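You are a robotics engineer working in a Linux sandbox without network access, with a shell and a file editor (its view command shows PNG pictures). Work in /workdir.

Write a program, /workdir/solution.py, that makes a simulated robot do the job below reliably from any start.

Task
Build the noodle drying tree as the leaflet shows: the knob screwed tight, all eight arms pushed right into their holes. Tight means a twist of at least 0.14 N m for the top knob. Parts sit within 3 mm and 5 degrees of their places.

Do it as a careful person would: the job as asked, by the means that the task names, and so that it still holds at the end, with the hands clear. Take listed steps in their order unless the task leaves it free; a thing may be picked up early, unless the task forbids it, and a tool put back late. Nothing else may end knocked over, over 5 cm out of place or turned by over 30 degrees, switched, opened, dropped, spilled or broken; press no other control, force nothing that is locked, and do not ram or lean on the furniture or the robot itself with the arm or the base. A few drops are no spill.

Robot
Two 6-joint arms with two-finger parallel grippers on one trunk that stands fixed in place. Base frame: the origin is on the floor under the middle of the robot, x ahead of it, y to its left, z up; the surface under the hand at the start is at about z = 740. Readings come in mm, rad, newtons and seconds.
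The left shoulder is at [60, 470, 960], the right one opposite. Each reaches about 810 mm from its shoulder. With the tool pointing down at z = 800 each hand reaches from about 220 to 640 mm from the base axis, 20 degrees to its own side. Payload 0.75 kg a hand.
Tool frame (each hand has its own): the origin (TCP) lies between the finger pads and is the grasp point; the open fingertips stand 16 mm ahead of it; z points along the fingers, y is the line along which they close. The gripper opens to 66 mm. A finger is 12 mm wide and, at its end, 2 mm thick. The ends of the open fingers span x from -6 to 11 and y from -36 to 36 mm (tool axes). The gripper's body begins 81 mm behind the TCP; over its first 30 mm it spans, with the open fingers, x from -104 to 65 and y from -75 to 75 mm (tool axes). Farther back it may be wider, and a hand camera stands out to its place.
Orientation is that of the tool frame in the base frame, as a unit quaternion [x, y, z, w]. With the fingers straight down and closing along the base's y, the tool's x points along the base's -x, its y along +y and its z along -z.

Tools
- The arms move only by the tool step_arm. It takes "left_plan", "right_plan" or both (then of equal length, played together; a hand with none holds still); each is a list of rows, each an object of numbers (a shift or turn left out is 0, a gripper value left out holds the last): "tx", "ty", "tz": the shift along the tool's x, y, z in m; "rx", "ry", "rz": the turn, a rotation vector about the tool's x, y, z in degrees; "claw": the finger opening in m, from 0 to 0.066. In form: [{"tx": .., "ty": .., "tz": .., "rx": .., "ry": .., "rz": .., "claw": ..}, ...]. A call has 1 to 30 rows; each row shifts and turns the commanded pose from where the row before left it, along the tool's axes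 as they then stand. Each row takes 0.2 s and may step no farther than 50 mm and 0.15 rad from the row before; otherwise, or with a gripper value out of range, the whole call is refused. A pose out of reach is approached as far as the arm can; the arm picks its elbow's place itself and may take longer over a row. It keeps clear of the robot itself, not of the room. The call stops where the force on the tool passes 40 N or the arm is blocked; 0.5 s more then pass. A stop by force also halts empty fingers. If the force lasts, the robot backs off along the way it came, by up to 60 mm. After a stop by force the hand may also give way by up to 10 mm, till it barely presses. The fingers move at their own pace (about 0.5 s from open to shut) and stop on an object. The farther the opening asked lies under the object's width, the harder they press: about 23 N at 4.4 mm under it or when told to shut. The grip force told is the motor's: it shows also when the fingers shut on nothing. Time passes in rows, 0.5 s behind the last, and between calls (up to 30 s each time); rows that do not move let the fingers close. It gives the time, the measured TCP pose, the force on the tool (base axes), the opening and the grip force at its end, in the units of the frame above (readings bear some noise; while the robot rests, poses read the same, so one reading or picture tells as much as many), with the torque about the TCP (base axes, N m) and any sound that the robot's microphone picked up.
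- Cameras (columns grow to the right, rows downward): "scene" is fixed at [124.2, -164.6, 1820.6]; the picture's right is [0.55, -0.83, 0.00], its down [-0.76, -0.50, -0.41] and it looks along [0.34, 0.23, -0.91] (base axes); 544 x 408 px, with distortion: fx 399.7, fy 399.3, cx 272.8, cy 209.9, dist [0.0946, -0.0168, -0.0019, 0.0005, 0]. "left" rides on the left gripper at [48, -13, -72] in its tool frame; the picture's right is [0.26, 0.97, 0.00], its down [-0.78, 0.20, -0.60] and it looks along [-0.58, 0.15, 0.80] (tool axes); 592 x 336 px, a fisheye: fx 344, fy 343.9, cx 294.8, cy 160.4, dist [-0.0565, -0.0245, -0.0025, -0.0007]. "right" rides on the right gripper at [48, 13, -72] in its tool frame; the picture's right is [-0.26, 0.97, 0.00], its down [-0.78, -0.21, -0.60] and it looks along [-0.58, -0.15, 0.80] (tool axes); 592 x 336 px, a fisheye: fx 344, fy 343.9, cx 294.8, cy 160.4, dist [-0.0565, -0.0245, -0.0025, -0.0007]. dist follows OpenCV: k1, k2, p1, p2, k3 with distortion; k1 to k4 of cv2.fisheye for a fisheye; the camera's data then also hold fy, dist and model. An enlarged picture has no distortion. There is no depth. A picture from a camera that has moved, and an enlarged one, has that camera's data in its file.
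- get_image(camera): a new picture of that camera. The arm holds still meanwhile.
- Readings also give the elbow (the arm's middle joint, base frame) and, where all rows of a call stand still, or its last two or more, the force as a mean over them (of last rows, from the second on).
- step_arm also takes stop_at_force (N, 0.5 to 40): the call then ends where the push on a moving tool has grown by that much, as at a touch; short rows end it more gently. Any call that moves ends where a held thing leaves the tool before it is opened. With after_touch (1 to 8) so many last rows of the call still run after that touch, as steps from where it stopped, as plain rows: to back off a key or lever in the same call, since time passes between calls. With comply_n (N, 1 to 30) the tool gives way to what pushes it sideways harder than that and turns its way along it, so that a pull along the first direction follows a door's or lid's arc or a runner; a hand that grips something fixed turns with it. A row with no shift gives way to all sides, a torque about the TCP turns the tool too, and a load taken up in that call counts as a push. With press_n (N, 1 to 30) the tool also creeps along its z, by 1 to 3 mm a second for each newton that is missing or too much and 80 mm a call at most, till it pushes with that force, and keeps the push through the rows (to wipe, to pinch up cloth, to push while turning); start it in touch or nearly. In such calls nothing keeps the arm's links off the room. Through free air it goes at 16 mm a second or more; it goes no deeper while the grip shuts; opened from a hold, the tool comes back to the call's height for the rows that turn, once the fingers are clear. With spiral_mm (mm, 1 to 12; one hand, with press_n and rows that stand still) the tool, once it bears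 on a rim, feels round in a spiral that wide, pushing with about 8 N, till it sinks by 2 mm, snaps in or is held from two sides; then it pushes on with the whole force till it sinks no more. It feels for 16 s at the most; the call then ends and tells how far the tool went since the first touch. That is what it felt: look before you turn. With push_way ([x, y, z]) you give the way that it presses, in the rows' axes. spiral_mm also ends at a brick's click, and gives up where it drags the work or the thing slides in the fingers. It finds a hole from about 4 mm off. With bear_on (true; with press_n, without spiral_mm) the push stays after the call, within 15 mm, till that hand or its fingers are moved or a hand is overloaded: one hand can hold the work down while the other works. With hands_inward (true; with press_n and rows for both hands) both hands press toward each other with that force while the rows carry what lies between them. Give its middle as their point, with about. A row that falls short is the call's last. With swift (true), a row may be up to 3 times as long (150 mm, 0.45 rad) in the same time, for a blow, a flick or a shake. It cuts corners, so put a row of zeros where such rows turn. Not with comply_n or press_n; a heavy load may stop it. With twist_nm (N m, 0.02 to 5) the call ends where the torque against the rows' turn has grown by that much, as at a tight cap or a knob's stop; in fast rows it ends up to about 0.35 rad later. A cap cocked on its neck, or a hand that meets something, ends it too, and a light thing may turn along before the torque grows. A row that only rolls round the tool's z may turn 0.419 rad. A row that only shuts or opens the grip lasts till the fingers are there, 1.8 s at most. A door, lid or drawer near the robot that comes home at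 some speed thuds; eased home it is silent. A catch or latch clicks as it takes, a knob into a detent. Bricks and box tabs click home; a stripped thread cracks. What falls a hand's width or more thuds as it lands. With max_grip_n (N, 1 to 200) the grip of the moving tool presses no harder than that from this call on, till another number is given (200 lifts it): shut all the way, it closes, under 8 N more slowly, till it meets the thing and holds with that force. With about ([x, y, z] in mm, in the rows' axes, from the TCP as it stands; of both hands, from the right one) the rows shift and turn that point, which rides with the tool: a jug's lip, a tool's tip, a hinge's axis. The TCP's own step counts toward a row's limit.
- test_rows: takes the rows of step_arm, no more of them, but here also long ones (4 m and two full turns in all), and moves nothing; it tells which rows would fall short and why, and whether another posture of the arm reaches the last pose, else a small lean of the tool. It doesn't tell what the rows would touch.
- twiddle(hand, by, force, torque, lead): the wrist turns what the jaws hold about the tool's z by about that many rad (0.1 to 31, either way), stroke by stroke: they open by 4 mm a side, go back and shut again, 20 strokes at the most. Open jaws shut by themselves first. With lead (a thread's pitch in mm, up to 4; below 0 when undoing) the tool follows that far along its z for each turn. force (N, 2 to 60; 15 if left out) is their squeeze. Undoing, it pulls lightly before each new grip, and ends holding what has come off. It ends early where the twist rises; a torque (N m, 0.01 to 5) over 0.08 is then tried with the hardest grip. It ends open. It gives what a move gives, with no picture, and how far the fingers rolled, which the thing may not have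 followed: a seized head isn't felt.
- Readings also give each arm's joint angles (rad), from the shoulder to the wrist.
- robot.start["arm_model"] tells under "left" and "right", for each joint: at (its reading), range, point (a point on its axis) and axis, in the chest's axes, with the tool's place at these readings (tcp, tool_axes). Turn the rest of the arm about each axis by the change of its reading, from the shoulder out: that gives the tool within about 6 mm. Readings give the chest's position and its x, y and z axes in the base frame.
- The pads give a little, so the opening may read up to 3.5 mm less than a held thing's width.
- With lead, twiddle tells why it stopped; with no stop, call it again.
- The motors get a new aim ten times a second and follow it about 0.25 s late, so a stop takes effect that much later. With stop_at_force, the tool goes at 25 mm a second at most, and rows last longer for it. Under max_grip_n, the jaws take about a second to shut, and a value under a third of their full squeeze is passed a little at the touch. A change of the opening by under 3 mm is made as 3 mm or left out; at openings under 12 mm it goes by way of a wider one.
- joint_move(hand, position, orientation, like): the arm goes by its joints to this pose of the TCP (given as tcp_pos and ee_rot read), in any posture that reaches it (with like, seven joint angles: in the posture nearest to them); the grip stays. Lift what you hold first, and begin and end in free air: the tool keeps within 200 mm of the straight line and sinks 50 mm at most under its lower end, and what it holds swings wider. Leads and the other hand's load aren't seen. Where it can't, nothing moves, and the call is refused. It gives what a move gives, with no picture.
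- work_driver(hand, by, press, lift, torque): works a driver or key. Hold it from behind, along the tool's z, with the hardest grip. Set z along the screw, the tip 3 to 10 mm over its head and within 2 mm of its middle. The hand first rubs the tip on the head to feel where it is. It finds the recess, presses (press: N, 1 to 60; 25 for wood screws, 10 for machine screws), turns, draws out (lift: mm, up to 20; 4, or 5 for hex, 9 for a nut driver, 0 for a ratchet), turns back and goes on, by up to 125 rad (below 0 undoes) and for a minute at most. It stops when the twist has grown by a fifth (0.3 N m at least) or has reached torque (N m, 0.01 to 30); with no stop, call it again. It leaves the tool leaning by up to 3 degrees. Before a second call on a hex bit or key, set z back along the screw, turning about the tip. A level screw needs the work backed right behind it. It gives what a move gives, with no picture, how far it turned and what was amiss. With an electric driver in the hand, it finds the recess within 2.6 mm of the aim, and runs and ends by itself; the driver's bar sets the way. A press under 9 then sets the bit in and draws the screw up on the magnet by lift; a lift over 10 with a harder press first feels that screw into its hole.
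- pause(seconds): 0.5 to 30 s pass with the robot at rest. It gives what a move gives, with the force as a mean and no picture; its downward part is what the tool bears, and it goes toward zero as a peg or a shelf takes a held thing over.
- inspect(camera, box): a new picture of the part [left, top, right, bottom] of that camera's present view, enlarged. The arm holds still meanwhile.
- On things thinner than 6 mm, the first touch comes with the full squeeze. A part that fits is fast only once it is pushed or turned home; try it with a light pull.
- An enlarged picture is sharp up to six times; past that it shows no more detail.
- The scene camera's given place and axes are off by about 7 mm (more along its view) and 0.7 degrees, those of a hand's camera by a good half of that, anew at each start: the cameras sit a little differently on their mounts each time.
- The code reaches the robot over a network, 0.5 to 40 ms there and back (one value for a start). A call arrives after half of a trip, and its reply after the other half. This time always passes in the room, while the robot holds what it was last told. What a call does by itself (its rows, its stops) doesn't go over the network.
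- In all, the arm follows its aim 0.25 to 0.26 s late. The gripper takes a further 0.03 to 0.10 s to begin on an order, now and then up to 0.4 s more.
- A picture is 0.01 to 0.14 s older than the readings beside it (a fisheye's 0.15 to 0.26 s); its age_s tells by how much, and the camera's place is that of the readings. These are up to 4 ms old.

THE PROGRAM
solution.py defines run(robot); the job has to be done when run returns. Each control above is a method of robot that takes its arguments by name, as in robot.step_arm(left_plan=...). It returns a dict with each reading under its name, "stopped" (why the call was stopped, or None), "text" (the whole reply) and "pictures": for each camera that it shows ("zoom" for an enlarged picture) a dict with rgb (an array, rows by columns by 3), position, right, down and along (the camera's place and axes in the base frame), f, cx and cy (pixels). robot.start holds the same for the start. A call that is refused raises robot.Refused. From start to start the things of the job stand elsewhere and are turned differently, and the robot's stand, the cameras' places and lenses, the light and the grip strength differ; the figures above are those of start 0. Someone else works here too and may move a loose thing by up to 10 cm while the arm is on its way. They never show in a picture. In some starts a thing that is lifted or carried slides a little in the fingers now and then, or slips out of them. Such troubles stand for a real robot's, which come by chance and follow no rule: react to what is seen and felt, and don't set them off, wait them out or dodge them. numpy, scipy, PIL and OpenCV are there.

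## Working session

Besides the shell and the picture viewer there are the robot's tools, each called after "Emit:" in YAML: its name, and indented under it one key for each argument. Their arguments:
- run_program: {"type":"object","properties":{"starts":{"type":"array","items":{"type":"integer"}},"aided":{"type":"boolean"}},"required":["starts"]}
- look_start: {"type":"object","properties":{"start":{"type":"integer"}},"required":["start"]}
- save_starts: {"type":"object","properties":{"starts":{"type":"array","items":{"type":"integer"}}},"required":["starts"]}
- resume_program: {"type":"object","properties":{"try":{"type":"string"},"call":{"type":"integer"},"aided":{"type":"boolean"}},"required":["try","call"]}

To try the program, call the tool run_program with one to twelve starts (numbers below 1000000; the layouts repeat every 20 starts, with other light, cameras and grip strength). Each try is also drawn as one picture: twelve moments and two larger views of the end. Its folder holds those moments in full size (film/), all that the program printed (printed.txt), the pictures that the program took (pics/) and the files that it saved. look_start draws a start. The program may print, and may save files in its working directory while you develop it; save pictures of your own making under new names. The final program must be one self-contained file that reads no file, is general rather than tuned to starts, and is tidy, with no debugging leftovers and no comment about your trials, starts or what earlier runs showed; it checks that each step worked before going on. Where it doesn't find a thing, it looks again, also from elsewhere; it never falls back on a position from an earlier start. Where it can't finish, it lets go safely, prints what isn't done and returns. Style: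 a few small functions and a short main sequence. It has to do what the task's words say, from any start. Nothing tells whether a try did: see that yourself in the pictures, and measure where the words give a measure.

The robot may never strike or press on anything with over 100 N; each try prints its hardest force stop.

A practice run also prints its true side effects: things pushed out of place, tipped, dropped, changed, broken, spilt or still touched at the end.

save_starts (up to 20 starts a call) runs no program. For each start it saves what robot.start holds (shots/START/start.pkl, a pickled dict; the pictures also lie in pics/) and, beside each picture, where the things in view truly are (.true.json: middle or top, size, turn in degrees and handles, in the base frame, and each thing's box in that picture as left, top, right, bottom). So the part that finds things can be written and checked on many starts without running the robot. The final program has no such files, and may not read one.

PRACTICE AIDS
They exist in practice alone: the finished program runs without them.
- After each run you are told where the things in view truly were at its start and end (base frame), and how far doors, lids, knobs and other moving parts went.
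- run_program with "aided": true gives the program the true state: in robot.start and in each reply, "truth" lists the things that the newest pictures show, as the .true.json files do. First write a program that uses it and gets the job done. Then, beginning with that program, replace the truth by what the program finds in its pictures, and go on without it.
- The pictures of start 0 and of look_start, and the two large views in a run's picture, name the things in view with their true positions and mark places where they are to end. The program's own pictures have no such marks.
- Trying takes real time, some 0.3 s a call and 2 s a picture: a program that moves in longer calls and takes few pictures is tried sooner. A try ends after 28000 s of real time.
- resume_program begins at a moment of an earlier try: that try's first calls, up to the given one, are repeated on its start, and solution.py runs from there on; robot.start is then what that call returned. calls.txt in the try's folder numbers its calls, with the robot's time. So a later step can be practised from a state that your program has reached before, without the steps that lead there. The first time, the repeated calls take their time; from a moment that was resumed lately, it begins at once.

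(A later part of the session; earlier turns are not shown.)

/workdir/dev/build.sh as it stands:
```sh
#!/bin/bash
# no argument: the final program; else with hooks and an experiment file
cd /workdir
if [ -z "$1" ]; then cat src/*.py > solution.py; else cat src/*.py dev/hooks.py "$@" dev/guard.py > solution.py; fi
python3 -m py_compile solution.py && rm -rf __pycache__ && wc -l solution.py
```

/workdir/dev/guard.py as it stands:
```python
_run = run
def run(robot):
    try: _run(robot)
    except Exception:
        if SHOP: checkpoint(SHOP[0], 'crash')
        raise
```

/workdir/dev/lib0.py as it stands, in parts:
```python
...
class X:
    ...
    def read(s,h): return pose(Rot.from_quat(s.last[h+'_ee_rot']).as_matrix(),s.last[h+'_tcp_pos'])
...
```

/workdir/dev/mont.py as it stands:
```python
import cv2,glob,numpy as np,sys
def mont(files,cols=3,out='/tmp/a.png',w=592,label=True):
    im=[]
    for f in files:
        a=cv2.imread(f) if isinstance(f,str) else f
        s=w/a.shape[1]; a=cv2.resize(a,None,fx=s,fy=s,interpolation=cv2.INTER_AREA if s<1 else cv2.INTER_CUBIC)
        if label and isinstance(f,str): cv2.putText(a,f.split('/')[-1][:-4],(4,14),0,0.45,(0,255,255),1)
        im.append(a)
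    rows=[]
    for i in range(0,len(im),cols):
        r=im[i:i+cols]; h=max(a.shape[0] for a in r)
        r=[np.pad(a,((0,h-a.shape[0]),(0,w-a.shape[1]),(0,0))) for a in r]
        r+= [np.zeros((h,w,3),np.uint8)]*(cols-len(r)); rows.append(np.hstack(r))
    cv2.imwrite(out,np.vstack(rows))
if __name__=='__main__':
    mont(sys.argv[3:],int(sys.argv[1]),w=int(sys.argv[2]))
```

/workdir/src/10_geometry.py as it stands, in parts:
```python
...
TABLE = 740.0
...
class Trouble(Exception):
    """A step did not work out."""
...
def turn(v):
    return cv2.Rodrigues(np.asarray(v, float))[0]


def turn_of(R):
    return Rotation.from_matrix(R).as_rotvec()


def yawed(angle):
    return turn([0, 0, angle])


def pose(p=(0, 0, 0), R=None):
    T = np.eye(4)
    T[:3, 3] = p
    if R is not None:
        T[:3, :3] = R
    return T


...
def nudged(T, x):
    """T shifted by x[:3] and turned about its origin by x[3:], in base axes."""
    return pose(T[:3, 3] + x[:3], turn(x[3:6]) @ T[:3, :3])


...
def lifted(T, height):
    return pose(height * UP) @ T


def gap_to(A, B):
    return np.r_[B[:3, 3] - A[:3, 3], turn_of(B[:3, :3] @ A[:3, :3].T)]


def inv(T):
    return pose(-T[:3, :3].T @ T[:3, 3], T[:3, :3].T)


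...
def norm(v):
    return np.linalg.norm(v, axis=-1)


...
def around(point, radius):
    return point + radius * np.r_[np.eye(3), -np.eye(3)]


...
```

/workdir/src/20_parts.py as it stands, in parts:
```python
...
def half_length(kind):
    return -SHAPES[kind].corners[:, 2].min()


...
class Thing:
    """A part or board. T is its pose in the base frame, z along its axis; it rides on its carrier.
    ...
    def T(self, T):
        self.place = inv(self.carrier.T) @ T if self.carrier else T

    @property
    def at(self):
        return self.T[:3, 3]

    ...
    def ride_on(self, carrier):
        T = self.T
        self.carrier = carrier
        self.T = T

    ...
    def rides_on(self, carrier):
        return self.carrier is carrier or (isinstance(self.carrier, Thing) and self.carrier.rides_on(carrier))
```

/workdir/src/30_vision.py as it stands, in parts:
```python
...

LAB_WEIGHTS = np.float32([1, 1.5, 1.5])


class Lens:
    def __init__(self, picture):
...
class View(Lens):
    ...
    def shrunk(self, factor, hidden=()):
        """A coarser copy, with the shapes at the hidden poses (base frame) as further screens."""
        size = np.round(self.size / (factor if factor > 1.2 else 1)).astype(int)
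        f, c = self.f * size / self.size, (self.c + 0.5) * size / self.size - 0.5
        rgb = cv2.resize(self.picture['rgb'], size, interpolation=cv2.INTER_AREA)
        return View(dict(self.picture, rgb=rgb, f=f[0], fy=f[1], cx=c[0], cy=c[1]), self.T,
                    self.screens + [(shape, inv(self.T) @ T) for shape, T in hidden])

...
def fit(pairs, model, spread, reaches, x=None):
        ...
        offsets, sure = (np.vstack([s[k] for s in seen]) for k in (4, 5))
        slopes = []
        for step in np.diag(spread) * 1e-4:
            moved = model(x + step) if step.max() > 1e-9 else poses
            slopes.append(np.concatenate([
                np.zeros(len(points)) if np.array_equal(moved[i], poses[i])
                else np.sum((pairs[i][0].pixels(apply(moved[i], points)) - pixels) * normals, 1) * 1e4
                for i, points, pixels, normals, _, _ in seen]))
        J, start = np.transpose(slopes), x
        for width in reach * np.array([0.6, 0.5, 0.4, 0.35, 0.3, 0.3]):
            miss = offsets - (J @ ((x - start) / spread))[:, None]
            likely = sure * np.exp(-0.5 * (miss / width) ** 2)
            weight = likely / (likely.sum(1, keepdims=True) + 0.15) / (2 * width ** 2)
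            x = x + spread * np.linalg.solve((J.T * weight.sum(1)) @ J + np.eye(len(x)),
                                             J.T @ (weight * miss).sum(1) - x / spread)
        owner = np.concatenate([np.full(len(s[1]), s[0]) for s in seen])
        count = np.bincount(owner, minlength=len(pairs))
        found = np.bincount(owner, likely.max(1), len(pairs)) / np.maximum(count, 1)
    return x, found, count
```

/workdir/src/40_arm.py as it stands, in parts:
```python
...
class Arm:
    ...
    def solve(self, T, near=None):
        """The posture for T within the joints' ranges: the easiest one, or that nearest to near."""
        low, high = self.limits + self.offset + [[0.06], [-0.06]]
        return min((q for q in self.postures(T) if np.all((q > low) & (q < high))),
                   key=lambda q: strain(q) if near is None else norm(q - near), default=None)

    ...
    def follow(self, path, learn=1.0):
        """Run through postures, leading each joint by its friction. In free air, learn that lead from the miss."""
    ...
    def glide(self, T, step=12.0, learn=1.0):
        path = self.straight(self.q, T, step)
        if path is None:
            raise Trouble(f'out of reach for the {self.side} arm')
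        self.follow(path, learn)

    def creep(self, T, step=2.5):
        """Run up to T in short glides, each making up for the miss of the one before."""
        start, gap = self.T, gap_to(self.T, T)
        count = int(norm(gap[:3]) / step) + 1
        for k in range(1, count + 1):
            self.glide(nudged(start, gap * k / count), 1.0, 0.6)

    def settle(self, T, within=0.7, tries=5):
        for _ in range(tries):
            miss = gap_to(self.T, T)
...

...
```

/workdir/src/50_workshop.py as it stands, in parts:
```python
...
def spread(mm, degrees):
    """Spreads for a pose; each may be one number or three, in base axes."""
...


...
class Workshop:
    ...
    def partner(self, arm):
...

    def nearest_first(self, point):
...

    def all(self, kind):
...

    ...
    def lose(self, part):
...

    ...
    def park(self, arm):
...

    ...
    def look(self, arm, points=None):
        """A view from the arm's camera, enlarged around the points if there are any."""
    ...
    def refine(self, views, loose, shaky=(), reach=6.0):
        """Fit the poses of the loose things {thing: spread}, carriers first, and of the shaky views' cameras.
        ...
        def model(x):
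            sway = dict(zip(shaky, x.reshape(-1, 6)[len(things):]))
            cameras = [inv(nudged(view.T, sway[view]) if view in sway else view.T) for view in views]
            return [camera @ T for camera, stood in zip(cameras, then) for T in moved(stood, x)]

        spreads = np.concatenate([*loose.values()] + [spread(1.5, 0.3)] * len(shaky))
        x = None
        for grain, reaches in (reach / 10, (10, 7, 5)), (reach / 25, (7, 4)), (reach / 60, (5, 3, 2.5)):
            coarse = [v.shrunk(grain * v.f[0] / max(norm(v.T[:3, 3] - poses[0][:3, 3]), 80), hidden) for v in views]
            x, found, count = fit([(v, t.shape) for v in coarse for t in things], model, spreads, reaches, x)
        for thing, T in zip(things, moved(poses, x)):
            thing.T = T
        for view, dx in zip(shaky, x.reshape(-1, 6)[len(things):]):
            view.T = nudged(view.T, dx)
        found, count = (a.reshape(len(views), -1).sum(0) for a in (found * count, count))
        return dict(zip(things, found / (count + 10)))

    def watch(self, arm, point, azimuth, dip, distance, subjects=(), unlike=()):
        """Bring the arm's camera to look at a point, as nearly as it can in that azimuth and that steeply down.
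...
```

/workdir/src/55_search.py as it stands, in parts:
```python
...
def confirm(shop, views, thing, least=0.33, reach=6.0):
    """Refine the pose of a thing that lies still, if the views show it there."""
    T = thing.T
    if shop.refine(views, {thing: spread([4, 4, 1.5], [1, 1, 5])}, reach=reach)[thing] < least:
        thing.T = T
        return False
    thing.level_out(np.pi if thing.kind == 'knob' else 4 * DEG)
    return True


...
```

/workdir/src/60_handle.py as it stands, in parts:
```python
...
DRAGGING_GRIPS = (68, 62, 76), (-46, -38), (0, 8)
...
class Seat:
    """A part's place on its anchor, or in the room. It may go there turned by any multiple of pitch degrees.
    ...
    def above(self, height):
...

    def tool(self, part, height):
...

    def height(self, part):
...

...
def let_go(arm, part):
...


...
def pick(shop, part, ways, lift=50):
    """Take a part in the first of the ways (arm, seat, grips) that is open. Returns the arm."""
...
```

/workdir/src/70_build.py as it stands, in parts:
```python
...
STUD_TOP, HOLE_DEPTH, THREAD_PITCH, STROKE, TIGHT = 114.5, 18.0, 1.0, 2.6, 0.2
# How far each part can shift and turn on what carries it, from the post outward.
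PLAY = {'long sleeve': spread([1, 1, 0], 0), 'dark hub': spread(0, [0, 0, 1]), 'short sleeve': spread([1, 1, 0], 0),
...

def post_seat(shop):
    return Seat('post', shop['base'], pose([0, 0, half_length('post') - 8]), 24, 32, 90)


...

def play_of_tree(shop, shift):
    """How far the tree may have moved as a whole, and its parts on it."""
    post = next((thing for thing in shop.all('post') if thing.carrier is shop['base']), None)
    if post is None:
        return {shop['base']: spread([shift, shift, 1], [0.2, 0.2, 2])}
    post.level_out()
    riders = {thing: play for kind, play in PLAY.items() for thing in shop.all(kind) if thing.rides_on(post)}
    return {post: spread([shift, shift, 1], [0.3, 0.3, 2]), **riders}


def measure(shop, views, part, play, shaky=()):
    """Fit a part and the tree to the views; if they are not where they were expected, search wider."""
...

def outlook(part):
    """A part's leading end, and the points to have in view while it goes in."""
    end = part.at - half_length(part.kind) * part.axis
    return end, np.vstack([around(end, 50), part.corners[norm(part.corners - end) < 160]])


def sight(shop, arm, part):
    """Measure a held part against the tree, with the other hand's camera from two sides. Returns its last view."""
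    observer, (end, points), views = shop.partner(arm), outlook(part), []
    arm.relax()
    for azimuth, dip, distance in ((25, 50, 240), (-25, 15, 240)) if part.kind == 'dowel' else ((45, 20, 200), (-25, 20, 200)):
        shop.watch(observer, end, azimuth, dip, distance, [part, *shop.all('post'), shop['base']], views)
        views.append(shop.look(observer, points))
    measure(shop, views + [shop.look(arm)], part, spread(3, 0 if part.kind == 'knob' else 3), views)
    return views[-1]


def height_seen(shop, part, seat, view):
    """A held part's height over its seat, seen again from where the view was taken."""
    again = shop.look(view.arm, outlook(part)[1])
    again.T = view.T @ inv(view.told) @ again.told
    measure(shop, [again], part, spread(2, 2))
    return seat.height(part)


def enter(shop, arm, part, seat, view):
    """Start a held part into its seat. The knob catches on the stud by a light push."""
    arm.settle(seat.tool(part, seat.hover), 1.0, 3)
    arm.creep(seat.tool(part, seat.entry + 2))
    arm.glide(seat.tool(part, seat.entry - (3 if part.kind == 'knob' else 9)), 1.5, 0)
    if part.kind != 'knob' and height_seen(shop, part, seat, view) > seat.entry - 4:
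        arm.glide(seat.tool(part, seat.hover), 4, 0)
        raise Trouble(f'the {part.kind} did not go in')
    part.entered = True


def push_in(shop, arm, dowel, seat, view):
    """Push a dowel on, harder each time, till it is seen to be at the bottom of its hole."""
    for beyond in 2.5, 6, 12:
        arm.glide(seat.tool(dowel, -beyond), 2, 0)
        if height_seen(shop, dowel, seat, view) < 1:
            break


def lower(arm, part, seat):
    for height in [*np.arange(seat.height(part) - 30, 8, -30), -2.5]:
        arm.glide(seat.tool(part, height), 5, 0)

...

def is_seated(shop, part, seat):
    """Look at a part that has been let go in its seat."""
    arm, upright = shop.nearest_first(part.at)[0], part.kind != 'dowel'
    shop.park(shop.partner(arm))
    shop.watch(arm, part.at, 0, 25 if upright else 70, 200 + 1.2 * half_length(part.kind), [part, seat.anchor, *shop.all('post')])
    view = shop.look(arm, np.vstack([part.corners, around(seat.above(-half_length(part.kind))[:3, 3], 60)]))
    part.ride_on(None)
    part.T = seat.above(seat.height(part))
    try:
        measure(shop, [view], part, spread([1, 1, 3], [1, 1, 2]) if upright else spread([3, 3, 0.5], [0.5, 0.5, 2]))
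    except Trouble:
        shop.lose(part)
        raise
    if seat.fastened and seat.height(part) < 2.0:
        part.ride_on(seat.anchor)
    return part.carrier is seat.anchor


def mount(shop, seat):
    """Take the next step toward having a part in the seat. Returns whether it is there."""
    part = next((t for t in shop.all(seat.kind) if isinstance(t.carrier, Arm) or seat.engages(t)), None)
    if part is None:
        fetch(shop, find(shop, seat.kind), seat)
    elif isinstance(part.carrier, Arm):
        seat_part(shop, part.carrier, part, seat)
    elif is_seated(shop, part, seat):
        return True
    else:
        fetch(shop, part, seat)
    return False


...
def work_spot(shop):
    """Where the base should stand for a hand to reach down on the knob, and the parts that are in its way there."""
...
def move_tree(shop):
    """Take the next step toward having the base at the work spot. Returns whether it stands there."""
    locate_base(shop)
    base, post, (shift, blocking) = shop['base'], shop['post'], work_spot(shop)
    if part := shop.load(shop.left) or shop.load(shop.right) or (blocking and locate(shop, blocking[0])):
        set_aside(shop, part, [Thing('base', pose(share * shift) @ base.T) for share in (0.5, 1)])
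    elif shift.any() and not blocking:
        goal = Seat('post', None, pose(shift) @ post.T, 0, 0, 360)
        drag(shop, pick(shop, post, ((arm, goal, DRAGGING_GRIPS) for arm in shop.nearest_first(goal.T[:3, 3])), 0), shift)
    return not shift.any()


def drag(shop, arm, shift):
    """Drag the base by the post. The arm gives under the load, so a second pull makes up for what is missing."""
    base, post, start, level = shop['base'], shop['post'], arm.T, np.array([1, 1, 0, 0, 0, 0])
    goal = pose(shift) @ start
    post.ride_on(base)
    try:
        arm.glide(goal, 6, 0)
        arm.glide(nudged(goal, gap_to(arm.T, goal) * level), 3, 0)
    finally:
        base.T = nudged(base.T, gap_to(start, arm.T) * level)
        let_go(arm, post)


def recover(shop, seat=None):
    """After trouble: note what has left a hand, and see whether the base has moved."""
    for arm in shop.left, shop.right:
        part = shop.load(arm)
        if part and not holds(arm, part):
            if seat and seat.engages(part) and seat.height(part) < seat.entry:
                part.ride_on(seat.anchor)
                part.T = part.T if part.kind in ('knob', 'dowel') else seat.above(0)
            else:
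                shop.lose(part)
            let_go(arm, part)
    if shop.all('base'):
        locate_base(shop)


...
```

```bash
cd /workdir && D=runs/031_start4/dbg; python3 dev/mont.py 3 620 $D/0109_0_sight.jpg $D/0109_1_sight.jpg $D/0109_2_sight.jpg $D/0118_0_height_seen.jpg $D/0151_0_height_seen.jpg $D/0162_0_is_seated.jpg $D/0168_0_take.jpg runs/031_start7/dbg/0082_0_locate.jpg runs/031_start7/dbg/0086_0_take.jpg
```

```text
(no output)
```

View /tmp/a.png

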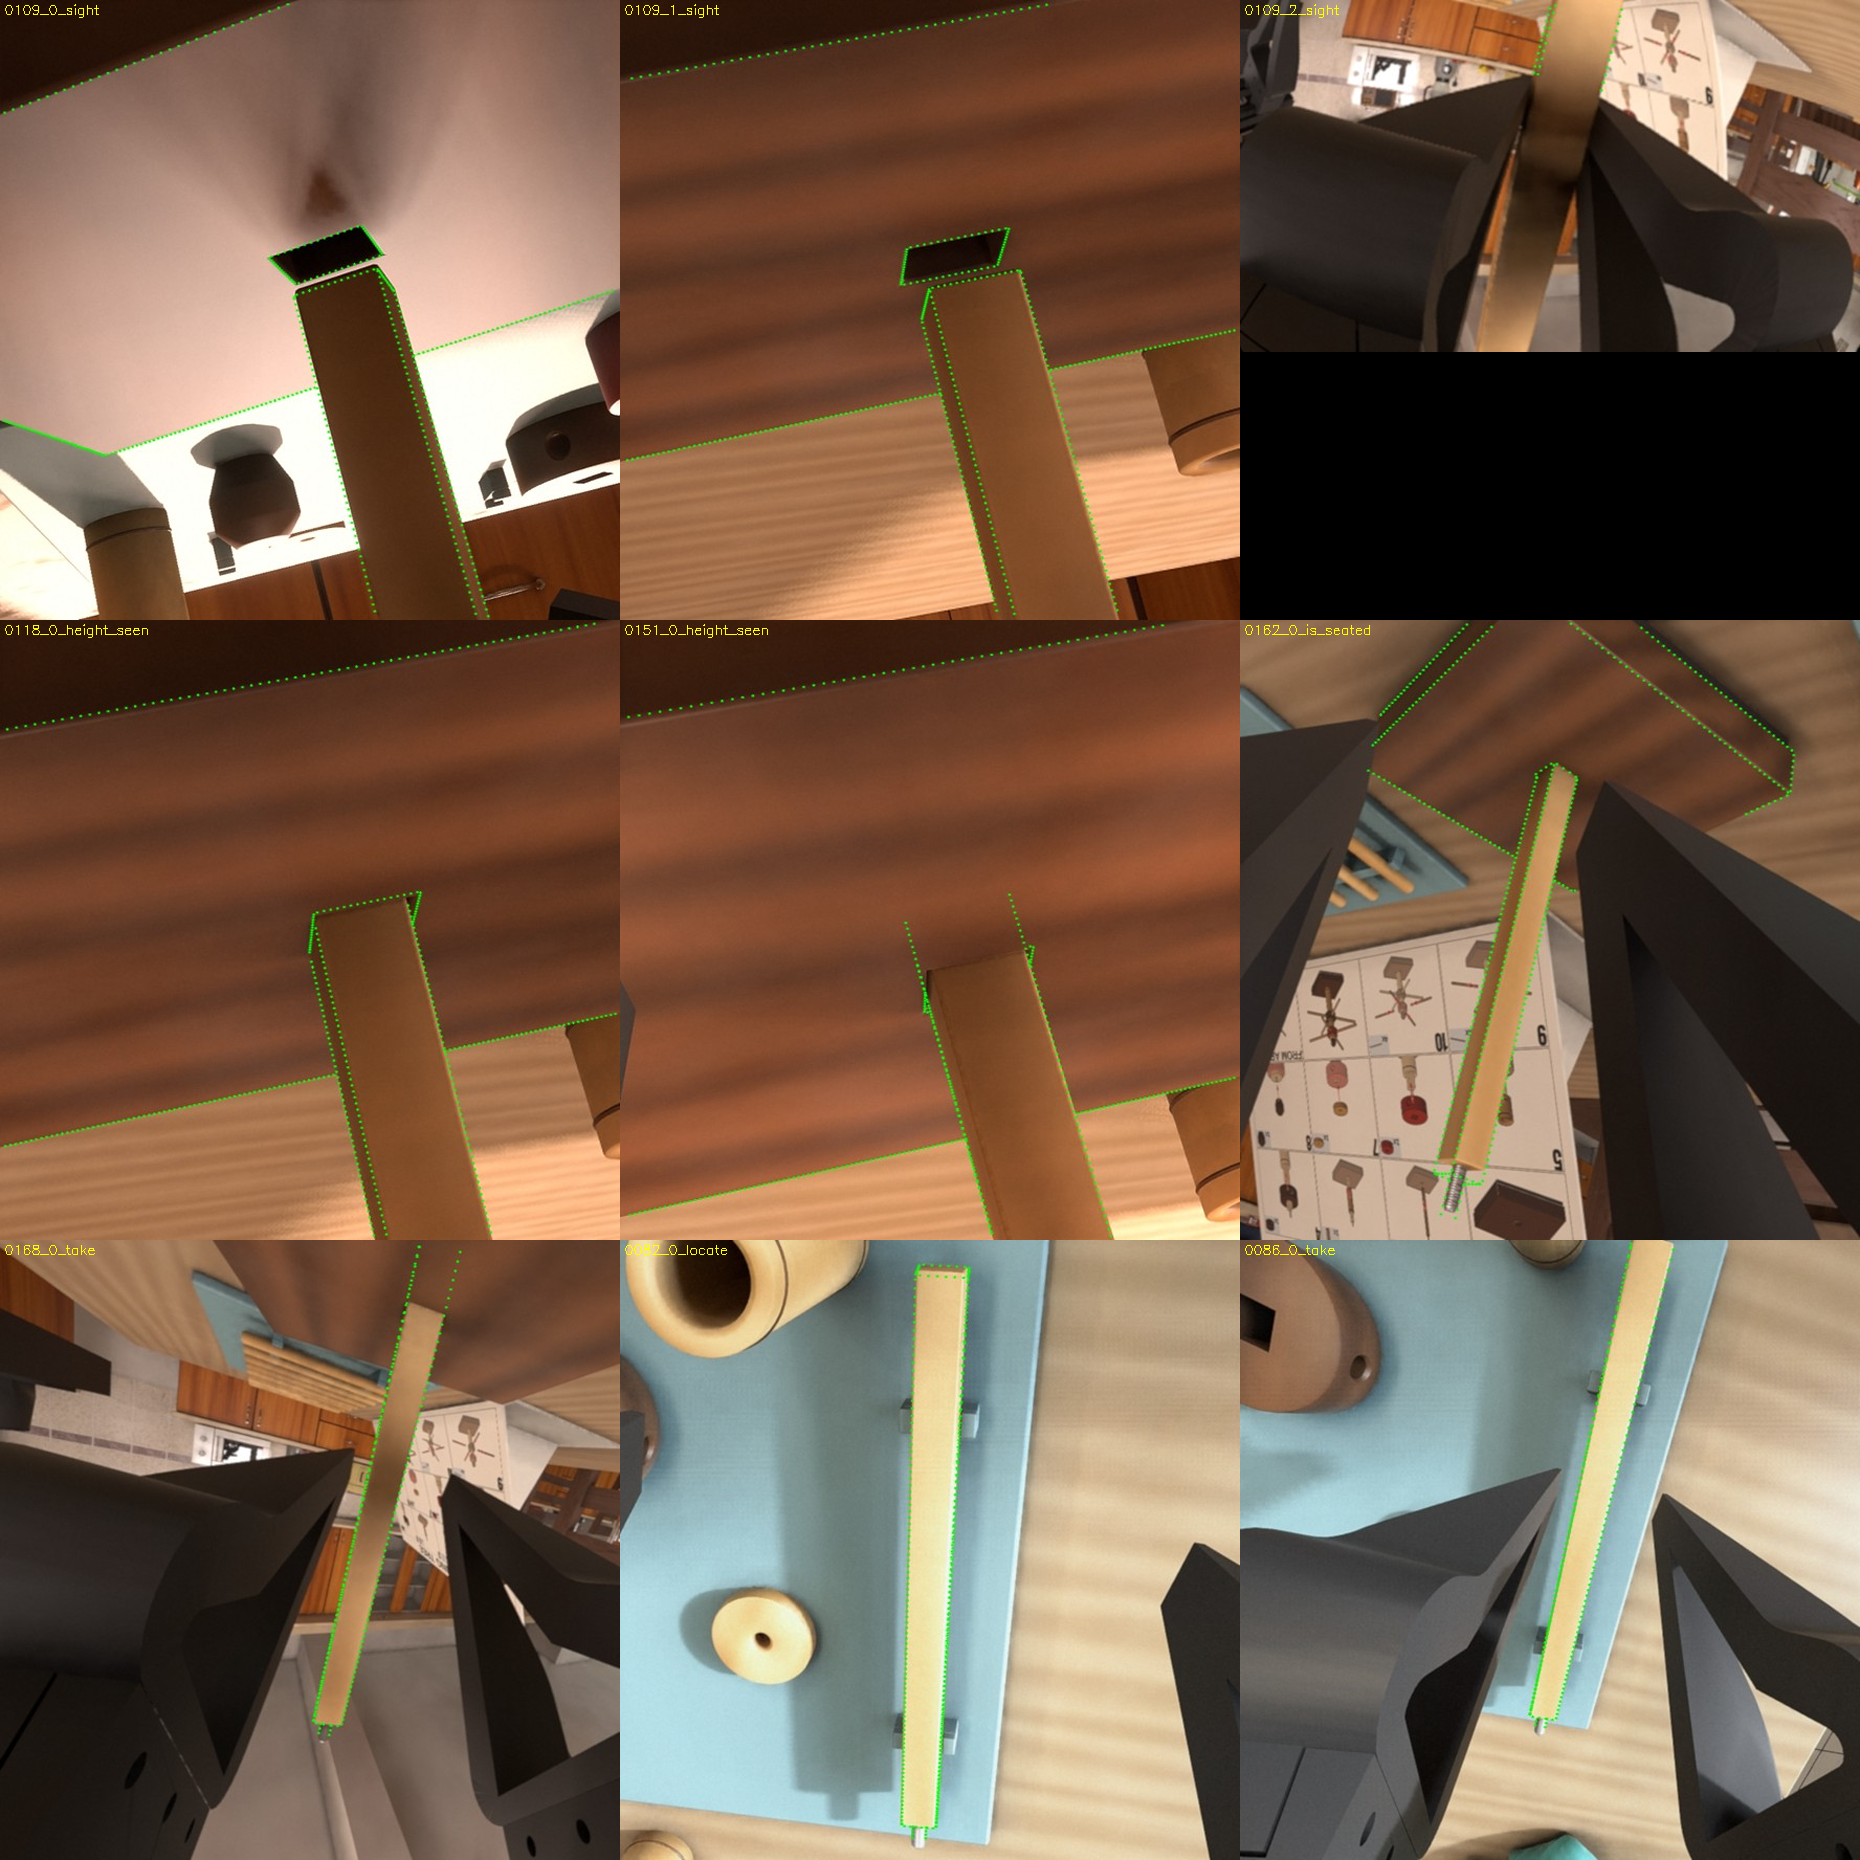

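```bash
cd /workdir && python3 - <<'EOF'
p='/workdir/src/20_parts.py'
s=open(p).read()
s=s.replace("        self.place = inv(self.carrier.T) @ T if self.carrier else T\n","        place = inv(self.carrier.T) @ T if self.carrier else T\n        self.place = pose(place[:3, 3], turn(turn_of(place[:3, :3])))\n")
open(p,'w').write(s)

p='/workdir/src/30_vision.py'
s=open(p).read()
s=s.replace('''        J, start = np.transpose(slopes), x
''','''        J, start = np.transpose(slopes), x
        owner = np.concatenate([np.full(len(s[1]), s[0]) for s in seen])
        count = np.bincount(owner, minlength=len(pairs))
        bias = (count * [(EDGE_BIAS * view.f[0] / max(norm(M[:3, 3]), 70)) ** 2 for (view, _), M in zip(pairs, poses)])[owner, None]
''')
s=s.replace("/ (2 * width ** 2)","/ (2 * width ** 2 + bias)")
s=s.replace('''        owner = np.concatenate([np.full(len(s[1]), s[0]) for s in seen])
        count = np.bincount(owner, minlength=len(pairs))
        found =''','''        found =''')
s=s.replace("LAB_WEIGHTS = np.float32([1, 1.5, 1.5])\n","LAB_WEIGHTS = np.float32([1, 1.5, 1.5])\n# Bevels and glare shift whole edges, so an outline is placed no better than this, however many points it has.\nEDGE_BIAS = 0.1\n")
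open(p,'w').write(s)

p='/workdir/src/50_workshop.py'
s=open(p).read()
s=s.replace("            coarse = [v.shrunk(grain * v.f[0] / max(norm(v.T[:3, 3] - poses[0][:3, 3]), 80), hidden) for v in views]",
"            coarse = [v.shrunk(grain * v.f[0] / max(min(norm(gap_to(v.T, T)[:3]) for T in poses), 80), hidden) for v in views]")
open(p,'w').write(s)

p='/workdir/src/55_search.py'
s=open(p).read()
s=s.replace("{thing: spread([4, 4, 1.5], [1, 1, 5])}","{thing: spread([4, 4, 0.8], [0.7, 0.7, 5])}")
s=s.replace('''                return part
    shop.things.remove(part)
''','''                return part
    if len(views) < 2:
        raise Trouble(f'no good look at the {part.kind}')
    shop.things.remove(part)
''')
open(p,'w').write(s)

p='/workdir/src/70_build.py'
s=open(p).read()
old=s[s.index("# How far each part can shift"):s.index("def post_seat")]
new='''# How far each part can shift and turn on what carries it, from the base outward.
PLAY = {'post': spread(0, [0, 0, 2]), 'long sleeve': spread([0.7, 0.7, 0], 0), 'dark hub': spread(0, [0, 0, 1]),
        'short sleeve': spread([0.7, 0.7, 0], 0), 'red hub': spread(0, [0, 0, 1]), 'washer': spread([0.3, 0.3, 0], 0),
        'knob': spread(0, 0), 'dowel': spread(0, 0)}


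'''
s=s.replace(old,new)
old=s[s.index("def play_of_tree"):s.index("def outlook")]
new='''def measure(shop, views, part, play, sway, shaky=()):
    """Fit a part and the tree to the views. Their spreads, play and sway, are widened if nothing fits."""
    base, stood = shop['base'], {thing: thing.place for thing in shop.things}
    riders = {thing: PLAY[kind] for kind in PLAY for thing in shop.all(kind) if thing.rides_on(base)}
    for scale in (1, 3):
        found = shop.refine(views, {base: sway * scale, **riders, part: play * scale}, shaky, 6 * scale)
        if found.pop(part) > 0.3 and max(found.values()) > 0.3:
            return
        for thing, place in stood.items():
            thing.place = place
    raise Trouble(f'the {part.kind} or the tree is not seen where it should be')


'''
s=s.replace(old,new)
s=s.replace("spread(3, 0 if part.kind == 'knob' else 3), views)","spread(3, 0 if part.kind == 'knob' else 3), spread([3, 3, 2], [0, 0, 1]), views)")
old=s[s.index("def height_seen"):s.index("def push_in")]
new='''def height_seen(shop, part, seat, view):
    """A held part's height over its seat. The tree yields to a dowel, so that takes a look from where the view was taken."""
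    if part.kind == 'dowel':
        again = shop.look(view.arm, outlook(part)[1])
        again.T = view.T @ inv(view.told) @ again.told
        measure(shop, [again], part, spread(1, 1), spread([2, 2, 0.5], 0))
    return seat.height(part)


def wiggle(arm, part, seat, height):
    """Push on toward that height in small circles."""
    T = seat.tool(part, height)
    path = [arm.solve(pose(seat.T[:3, :3] @ yawed(a) @ [1.5, 0, 0]) @ T, arm.q) for a in np.arange(13)]
    arm.follow([q for q in path if q is not None] + [arm.solve(T, arm.q)], 0)


def enter(shop, arm, part, seat, view):
    """Start a held part into its seat. The knob catches on the stud by a light push."""
    arm.settle(seat.tool(part, seat.hover), 1.0, 3)
    arm.creep(seat.tool(part, seat.entry + 2))
    arm.glide(seat.tool(part, seat.entry - (3 if part.kind == 'knob' else 9)), 1.5, 0)
    if part.kind != 'knob' and height_seen(shop, part, seat, view) > seat.entry - 5:
        wiggle(arm, part, seat, seat.entry - 10)
        if height_seen(shop, part, seat, view) > seat.entry - 5:
            arm.glide(seat.tool(part, seat.hover), 4, 0)
            raise Trouble(f'the {part.kind} did not go in')
    part.entered = True


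'''
s=s.replace(old,new)
old=s[s.index("def is_seated"):s.index("def mount")]
new='''def is_seated(shop, part, seat):
    """Look at a part that has been let go in its seat."""
    arm, base, upright = shop.nearest_first(part.at)[0], shop['base'], part.kind != 'dowel'
    part.ride_on(seat.anchor)
    part.T = seat.above(max(seat.height(part), 0))
    base.T = lifted(base.T, TABLE + half_length('base') - base.at[2])
    shop.park(shop.partner(arm))
    shop.watch(arm, part.at, 0, 20 if upright else 70, 200 + 1.2 * half_length(part.kind), [part, seat.anchor, *shop.all('post')])
    view = shop.look(arm, np.vstack([part.corners, around(outlook(part)[0], 60)]))
    try:
        play = spread([0.4, 0.4, 3], [0, 0, 2]) if upright else spread([3, 3, 0.3], [0, 0, 1])
        measure(shop, [view], part, play, spread([2, 2, 0], [0, 0, 1]), [view])
    except Trouble:
        shop.lose(part)
        raise
    seated = seat.fastened and seat.height(part) < 2.0
    part.T = seat.above(0 if seated else seat.height(part))
    part.ride_on(seat.anchor if seated else None)
    return seated


'''
s=s.replace(old,new)
old=s[s.index("    elif shift.any() and not blocking:"):s.index("def recover")]
new='''    elif shift.any() and not blocking:
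        drag(shop, shift)
    return not shift.any()


def drag(shop, shift):
    """Drag the base by the post. The arm gives under the load, so a second pull makes up for what is missing."""
    base, post, level = shop['base'], shop['post'], np.array([1, 1, 0, 0, 0, 0])
    place, seat = post.place, Seat('post', None, pose(shift) @ post.T, 0, 0, 360)
    try:
        arm = pick(shop, post, ((arm, seat, DRAGGING_GRIPS) for arm in shop.nearest_first(seat.T[:3, 3])), lift=0)
    finally:
        post.carrier, post.place = base, place
    start, goal = arm.T, pose(shift) @ arm.T
    try:
        arm.glide(goal, 6, 0)
        arm.glide(nudged(goal, gap_to(arm.T, goal) * level), 3, 0)
    finally:
        base.T = nudged(base.T, gap_to(start, arm.T) * level)
        let_go(arm, post)


'''
s=s.replace(old,new)
s=s.replace("    base, post, (shift, blocking) = shop['base'], shop['post'], work_spot(shop)","    shift, blocking = work_spot(shop)")
s=s.replace("[Thing('base', pose(share * shift) @ base.T) for share","[Thing('base', pose(share * shift) @ shop['base'].T) for share")
open(p,'w').write(s)
EOF
python3 dev/t6.py 0 1 4 6 7 8 15 17 | cut -c1-200; sed -n 24,32p runs/031_start4/printed.txt | cut -c1-220
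```

```text
0 | 1 1.1 90/90 | 1 0.6 11/12 | 0 1.1 9/10 | 0 1.5 0/0 | 0 0.1 4/0 | 0 1.3 90/90 | 0 1.2 0/0 dz 0.8 n=8 edge 326.0 t=32
1 | 1 -0.2 90/90 | 1 -0.4 0/0 | 1 -0.4 0/0 | 0 0.9 0/0 | 1 -1.4 6/0 | 1 -0.1 0/0 | 0 -0.5 90/90 dz 0.5 n=8 edge 282.0 t=32
4 | 1 1.8 90/90 | 0 -0.4 0/0 | 0 -0.7 0/0 | 0 1.6 0/0 | 0 1.2 0/0 | 1 1.0 0/0 | 0 1.6 0/0 dz -1.2 n=8 edge 230.0 t=36
6 | 0 -0.1 90/90 | 1 -0.8 0/0 | 1 -0.7 0/0 | 0 0.5 0/0 | 1 -1.9 9/0 | 3 -2.0 90/90 | 0 0.6 0/0 dz 1.2 n=8 edge 282.0 t=31
7 | 1 0.5 90/90 | 2 -0.7 16/15 | 2 -0.3 0/0 | 0 -0.0 0/0 | 1 -0.0 0/0 | 2 1.3 0/0 | 1 0.4 0/0 dz 0.3 n=8 edge 282.0 t=32
8 | 1 -0.2 90/90 | 2 0.1 0/0 | 2 -0.2 0/0 | 2 0.6 0/0 | 2 -0.8 0/0 | 2 -1.2 0/0 | 3 1.1 0/0 dz 0.2 n=8 edge 286.0 t=32
15 | 1 0.7 90/90 | 1 -0.4 0/0 | 1 -0.0 0/0 | 1 1.1 0/0 | 1 1.1 12/12 | 2 0.8 0/0 | 1 1.0 0/0 dz 0.8 n=8 edge 226.0 t=33
17 | 1 1.5 90/90 | 1 0.0 0/0 | 1 1.3 11/12 | 1 1.7 0/0 | 11 -7.6 5/0 | 0 2.2 0/0 | 0 1.5 0/0 dz 0.7 n=8 edge 334.0 t=32
       fit sight base 0.78 d [-0.37 -0.6   0.09] [-0.08 -0.34 -0.1 ] | post 0.67 d [ 1.55 -4.   -0.06] [ 0.71  0.5  -1.86]
       fit is_seated base 0.70 d [0.44 0.72 0.01] [0.03 0.2  0.17] | post 0.87 d [ 2.87 -1.21 -0.17] [0.67 0.75 1.98]
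[195 t405 c47] seated post True [ 1.36 -2.43 -1.27]  | TRUE post [475.0, 80.0, 863.0] y-162.0 t0 [748.0, 977.0]
CHECKPOINT 2 at call 195 t=405 cpu=47
       fit locate_base base 0.70 d [-0.29  0.04 -0.09] [ 0.49 -0.36  0.14]
[198 t409 c47] base [480.03  85.6  756.66] z[-0. -0.  1.] yaw 18.6  | TRUE base [475.0, 81.0, 756.0] y-72.0 t0 [740.0, 772.0]
     spot [-140  -20    0] []
[198 t409 c47] take post left lean 68 h -42 open 30 at [482.08  83.73 861.89]
       fit take post 0.77 d [-4.24  3.19 -1.84] [-0.96 -0.99 -0.04]
```

```bash
cd /workdir && dev/build.sh dev/z1.py
```

```text
1907 solution.py
```

Emit:
run_program:
  starts: [4,7]
  aided: true

```text
start 4: the program ran to its end; ended at 651 s after 280 calls; force stops 0; side effects: none; picture: runs/032_start4/film.png
truly, at the start (base frame, mm): weighted tree base middle [475.0, 81.0, 756.0], turned -72.0 degrees; square post middle [438.0, 475.0, 765.0], turned -90.0 degrees; long sleeve middle [534.0, 373.0, 798.0], turned 19.0 degrees; dark hub middle [347.0, 398.0, 760.0], turned -56.0 degrees; short sleeve middle [603.0, 213.0, 760.0], turned -155.0 degrees; red hub middle [347.0, 259.0, 760.0], turned -84.0 degrees; thick washer middle [457.0, 528.0, 744.0], turned 23.0 degrees; dowel arm middle [478.0, -88.0, 762.0], turned 1.0 degrees; dowel arm middle [479.0, -123.0, 762.0], turned 1.0 degrees; dowel arm middle [479.0, -158.0, 762.0], turned 1.0 degrees; dowel arm middle [480.0, -193.0, 762.0], turned 1.0 degrees; dowel arm middle [481.0, -228.0, 762.0], turned 1.0 degrees; dowel arm middle [481.0, -263.0, 762.0], turned 1.0 degrees; dowel arm middle [482.0, -298.0, 762.0], turned 1.0 degrees; dowel arm middle [482.0, -333.0, 762.0], turned 1.0 degrees; top knob middle [487.0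, 323.0, 762.0], turned -6.0 degrees
truly, at the end (base frame, mm): weighted tree base middle [341.0, 62.0, 756.0], turned -67.0 degrees; square post middle [341.0, 62.0, 863.0], turned -157.0 degrees; long sleeve middle [534.0, 373.0, 798.0], turned 19.0 degrees; dark hub middle [347.0, 398.0, 760.0], turned -56.0 degrees; short sleeve middle [603.0, 213.0, 760.0], turned -155.0 degrees; red hub middle [347.0, 259.0, 760.0], turned -84.0 degrees; thick washer middle [457.0, 528.0, 744.0], turned 23.0 degrees; dowel arm middle [478.0, -88.0, 762.0], turned 1.0 degrees; dowel arm middle [479.0, -123.0, 762.0], turned 1.0 degrees; dowel arm middle [479.0, -158.0, 762.0], turned 1.0 degrees; dowel arm middle [480.0, -193.0, 762.0], turned 1.0 degrees; dowel arm middle [481.0, -228.0, 762.0], turned 1.0 degrees; dowel arm middle [481.0, -263.0, 762.0], turned 1.0 degrees; dowel arm middle [482.0, -298.0, 762.0], turned 1.0 degrees; dowel arm middle [482.0, -333.0, 762.0], turned 1.0 degrees; top knob middle [487.0, 323.0, 762.0], turned -6.0 degrees
[-0.  0.  1.] yaw 23.0  | TRUE base [341.0, 62.0, 756.0] y-67.0 t0 [740.0, 772.0]
Trying again: no good look at the long sleeve.
     at mount>find>known>locate
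       fit locate_base base 0.78 d [-0.1  -0.15  0.1 ] [-0.54 -0.59  0.03]
[251 t548 c72] base [345.97  65.31 754.66] z[-0.  0.  1.] yaw 23.1  | TRUE base [341.0, 62.0, 756.0] y-67.0 t0 [740.0, 772.0]
Trying again: no good look at the long sleeve.
     at mount>find>known>locate
       fit locate_base base 0.76 d [ 0.01 -0.01 -0.06] [-0.5  -0.52 -0.05]
[255 t562 c73] base [345.98  65.3  754.6 ] z[-0.  0.  1.] yaw 23.0  | TRUE base [341.0, 62.0, 756.0] y-67.0 t0 [740.0, 772.0]
Trying again: no good look at the long sleeve.
     at mount>find>known>locate
       fit locate_base base 0.76 d [-0.03  0.2   0.01] [-0.5  -0.54  0.03]
[259 t576 c75] base [345.95  65.49 754.61] z[-0.  0.  1.] yaw 23.1  | TRUE base [341.0, 62.0, 756.0] y-67.0 t0 [740.0, 772.0]
Trying again: no good look at the long sleeve.
     at mount>find>known>locate
       fit locate_base base 0.77 d [ 0.11 -0.06  0.02] [-0.49 -0.54 -0.01]
[263 t590 c77] base [346.06  65.44 754.63] z[-0.  0.  1.] yaw 23.1  | TRUE base [341.0, 62.0, 756.0] y-67.0 t0 [740.0, 772.0]
Trying again: no good look at the long sleeve.
     at mount>find>known>locate
       fit locate_base base 0.74 d [-0.12  0.07 -0.14] [-0.46 -0.48 -0.05]
[267 t604 c78] base [345.93  65.5  754.49] z[-0.  0.  1.] yaw 23.0  | TRUE base [341.0, 62.0, 756.0] y-67.0 t0 [740.0, 772.0]
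Trying again: no good look at the long sleeve.
     at mount>find>known>locate
       fit locate_base base 0.77 d [ 0.01 -0.    0.06] [-0.51 -0.56  0.07]
[271 t618 c80] base [345.94  65.5  754.56] z[-0.  0.  1.] yaw 23.1  | TRUE base [341.0, 62.0, 756.0] y-67.0 t0 [740.0, 772.0]
Trying again: no good look at the long sleeve.
     at mount>find>known>locate
       fit locate_base base 0.78 d [ 0.14 -0.07  0.12] [-0.55 -0.6   0.03]
[275 t631 c82] base [346.08  65.43 754.68] z[-0.  0.  1.] yaw 23.1  | TRUE base [341.0, 62.0, 756.0] y-67.0 t0 [740.0, 772.0]
Trying again: no good look at the long sleeve.
     at mount>find>known>locate
       fit locate_base base 0.75 d [-0.1   0.19 -0.18] [-0.41 -0.48 -0.08]
[279 t645 c83] base [345.98  65.62 754.5 ] z[-0.  0.  1.] yaw 23.0  | TRUE base [341.0, 62.0, 756.0] y-67.0 t0 [740.0, 772.0]
Stopped: it did not work out in many tries. Not done: long sleeve, dark hub, short sleeve, red hub, washer, knob, arm, arm, arm, arm, arm, arm, arm, arm, last check of the arms.

start 7: the program ran to its end; ended at 519 s after 270 calls; force stops 0; side effects: none; picture: runs/032_start7/film.png
truly, at the start (base frame, mm): weighted tree base middle [572.0, -11.0, 756.0], turned 144.0 degrees; square post middle [487.0, 390.0, 765.0], turned -90.0 degrees; long sleeve middle [367.0, 349.0, 798.0], turned 87.0 degrees; dark hub middle [431.0, 260.0, 760.0], turned 168.0 degrees; short sleeve middle [654.0, 261.0, 760.0], turned 123.0 degrees; red hub middle [383.0, 126.0, 759.0], turned 163.0 degrees; thick washer middle [513.0, 324.0, 752.0], turned -22.0 degrees; dowel arm middle [488.0, -175.0, 762.0], turned 1.0 degrees; dowel arm middle [489.0, -210.0, 762.0], turned 1.0 degrees; dowel arm middle [490.0, -245.0, 762.0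], turned 1.0 degrees; dowel arm middle [490.0, -280.0, 762.0], turned 1.0 degrees; dowel arm middle [491.0, -315.0, 762.0], turned 1.0 degrees; dowel arm middle [491.0, -350.0, 762.0], turned 1.0 degrees; dowel arm middle [492.0, -385.0, 762.0], turned 1.0 degrees; dowel arm middle [492.0, -420.0, 762.0], turned 1.0 degrees; top knob middle [505.0, 176.0, 762.0], turned 38.0 degrees
truly, at the end (base frame, mm): weighted tree base middle [363.0, -57.0, 756.0], turned 146.0 degrees; square post middle [363.0, -57.0, 863.0], turned -124.0 degrees; long sleeve middle [367.0, 349.0, 798.0], turned 87.0 degrees; dark hub middle [431.0, 260.0, 760.0], turned 168.0 degrees; short sleeve middle [654.0, 261.0, 760.0], turned 123.0 degrees; red hub middle [382.0, 126.0, 759.0], turned 163.0 degrees; thick washer middle [513.0, 324.0, 752.0], turned -22.0 degrees; dowel arm middle [486.0, -177.0, 762.0], turned 2.0 degrees; dowel arm middle [487.0, -212.0, 762.0], turned 2.0 degrees; dowel arm middle [488.0, -247.0, 762.0], turned 2.0 degrees; dowel arm middle [489.0, -282.0, 762.0], turned 2.0 degrees; dowel arm middle [490.0, -317.0, 762.0], turned 2.0 degrees; dowel arm middle [491.0, -352.0, 762.0], turned 2.0 degrees; dowel arm middle [492.0, -387.0, 762.0], turned 2.0 degrees; dowel arm middle [493.0, -422.0, 762.0], turned 2.0 degrees; top knob middle [505.0, 176.0, 762.0], turned 38.0 degrees
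]), ('post', [491.0, 394.0, 766.0]), ('red hub', [389.0, 129.0, 759.0]), ('dark hub', [436.0, 263.0, 760.0]), ('long sleeve', [372.0, 352.0, 798.0]), ('washer', [518.0, 328.0, 752.0]), ('short sleeve', [659.0, 265.0, 762.0]), ('knob', [511.0, 180.0, 763.0])] edge 282.0
CHECKPOINT 1 at call 79 t=152 cpu=35
       fit locate post 0.59 d [ 0.94  0.3  -0.2 ] [ 0.24 -0.04  0.06]
[82 t182 c35] locate post [492.12 394.46 765.39] z[1.   0.01 0.  ] yaw 90.5  | TRUE post [487.0, 390.0, 765.0] y-90.0 t90 [758.0, 772.0]
[82 t182 c35] take post left lean 76 h -40 open 30 at [492.12 394.46 765.39]
       fit take post 0.75 d [-0.34 -0.46 -0.02] [0.46 0.1  0.07]
     gap 13.0 miss [1.46 0.   1.46] [-0.2   0.05  0.4 ]
       fit sight base 0.76 d [-0.09  0.53  1.16] [-0.    0.    0.42] | post 0.48 d [ 0.79  0.21 -0.45] [ 0.13 -0.74 -1.84]
[119 t244 c38]   height 16.1 off [0.15 0.19] F [-7.7  7.6  6.6]  | TRUE post [572.0, -11.0, 878.0] y-125.0 t0 [764.0, 993.0]
       fit is_seated base 0.80 d [0.03 0.4  0.  ] [ 0.   -0.   -0.01] | post 0.88 d [-0.13  0.61  0.42] [-0.   -0.    0.57]
[131 t275 c38] seated post True [0. 0. 0.]  | TRUE post [572.0, -11.0, 863.0] y-126.0 t0 [748.0, 977.0]
CHECKPOINT 2 at call 131 t=275 cpu=38
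       fit locate_base base 0.72 d [ 0.39  0.05 -0.15] [ 0.19 -0.21  0.03]
[134 t279 c39] base [580.19  -7.37 755.85] z[-0. -0.  1.] yaw 54.0  | TRUE base [572.0, -11.0, 756.0] y144.0 t0 [740.0, 772.0]
     spot [-220  -50    0] []
[134 t279 c39] take post right lean 68 h -42 open 30 at [580.19  -7.37 862.35]
       fit take post 0.66 d [-1.1   0.01  0.54] [ 0.44 -0.47  1.9 ]
     gap 12.7 miss [-0.38 -0.    1.13] [ 0.2  -0.15  0.05]
       fit locate_base base 0.80 d [5.2  7.16 0.16] [-0.2   0.04  2.46]
[157 t321 c40] base [370.35 -53.98 756.01] z[0. 0. 1.] yaw 56.5  | TRUE base [363.0, -57.0, 756.0] y146.0 t0 [740.0, 772.0]
     spot [0 0 0] []
CHECKPOINT 3 at call 157 t=321 cpu=40
[167 t344 c42] locate long sleeve None  | TRUE long sleeve [367.0, 349.0, 798.0] y87.0 t0 [748.0, 848.0]
[167 t344 c42] sweep [432.   0. 740.]
[185 t371 c47] sweep [432. 320. 740.]
[203 t399 c51] sweep [ 432. -320.  740.]
[231 t450 c55] locate long sleeve None  | TRUE long sleeve [367.0, 349.0, 798.0] y87.0 t0 [748.0, 848.0]
[231 t450 c57] sweep [652. 320. 740.]
[250 t481 c62] sweep [612.   0. 740.]
Stopped: found no long sleeve on the table. Not done: long sleeve, dark hub, short sleeve, red hub, washer, knob, arm, arm, arm, arm, arm, arm, arm, arm, last check of the arms.
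```

```bash
cd /workdir && sed -n 157,168p runs/032_start7/calls.txt; ls runs/032_start7/pics | sed -n '55,75p' | tr '\n' ' '; grep -n "CHECKPOINT 3" runs/032_start4/printed.txt; sed -n 156,172p runs/032_start4/calls.txt
```

```text
157 320.8 s inspect
158 326.9 s step_arm
159 330.7 s step_arm
160 331.8 s pause
161 331.8 s inspect
162 335.7 s step_arm
163 336.7 s pause
164 336.8 s inspect
165 343.1 s step_arm
166 344.1 s pause
167 344.2 s inspect
168 350.5 s step_arm
131_zoom.json 131_zoom.png 135_zoom.json 135_zoom.png 137_left.json 137_left.png 160_zoom.json 160_zoom.png 163_zoom.json 163_zoom.png 170_zoom.json 170_zoom.png 189_zoom.json 189_zoom.png 193_zoom.json 193_zoom.png 197_zoom.json 197_zoom.png 200_zoom.json 200_zoom.png 203_left.json 23:CHECKPOINT 3 at call 150 t=317 cpu=44
156 327.3 s inspect
157 333.5 s step_arm
158 334.5 s pause
159 334.6 s inspect
160 342.5 s step_arm
161 343.6 s step_arm
162 344.7 s pause
163 344.7 s get_image
164 349.2 s step_arm
165 350.2 s pause
166 350.3 s get_image
167 352.7 s step_arm
168 353.8 s pause
169 353.8 s get_image
170 356.3 s step_arm
171 357.3 s pause
172 357.3 s get_image
```

```bash
cd /workdir && ls runs/032_start7/pics | grep png | tr '\n' ' '; D=runs/032_start7/pics; python3 dev/mont.py 3 500 $D/189_zoom.png $D/193_zoom.png $D/197_zoom.png
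```

```text
000_left.png 000_right.png 000_scene.png 005_left.png 009_left.png 012_left.png 016_left.png 020_left.png 026_left.png 033_left.png 037_left.png 044_right.png 048_right.png 051_right.png 055_right.png 059_right.png 065_right.png 072_right.png 076_right.png 083_left.png 086_left.png 090_left.png 093_left.png 097_left.png 100_left.png 104_zoom.png 108_zoom.png 131_zoom.png 135_zoom.png 137_left.png 160_zoom.png 163_zoom.png 170_zoom.png 189_zoom.png 193_zoom.png 197_zoom.png 200_zoom.png 203_left.png 207_left.png 210_left.png 213_left.png 216_left.png 219_left.png 223_left.png 226_left.png 229_left.png 232_left.png 235_left.png 239_left.png 243_right.png 246_right.png 249_right.png 253_right.png 256_right.png 259_right.png 262_zoom.png 265_zoom.png 269_zoom.png 273_left.png 276_left.png 279_left.png 283_left.png 286_left.png 289_left.png 292_left.png 295_left.png 298_left.png 302_left.png 305_left.png 308_left.png 
```

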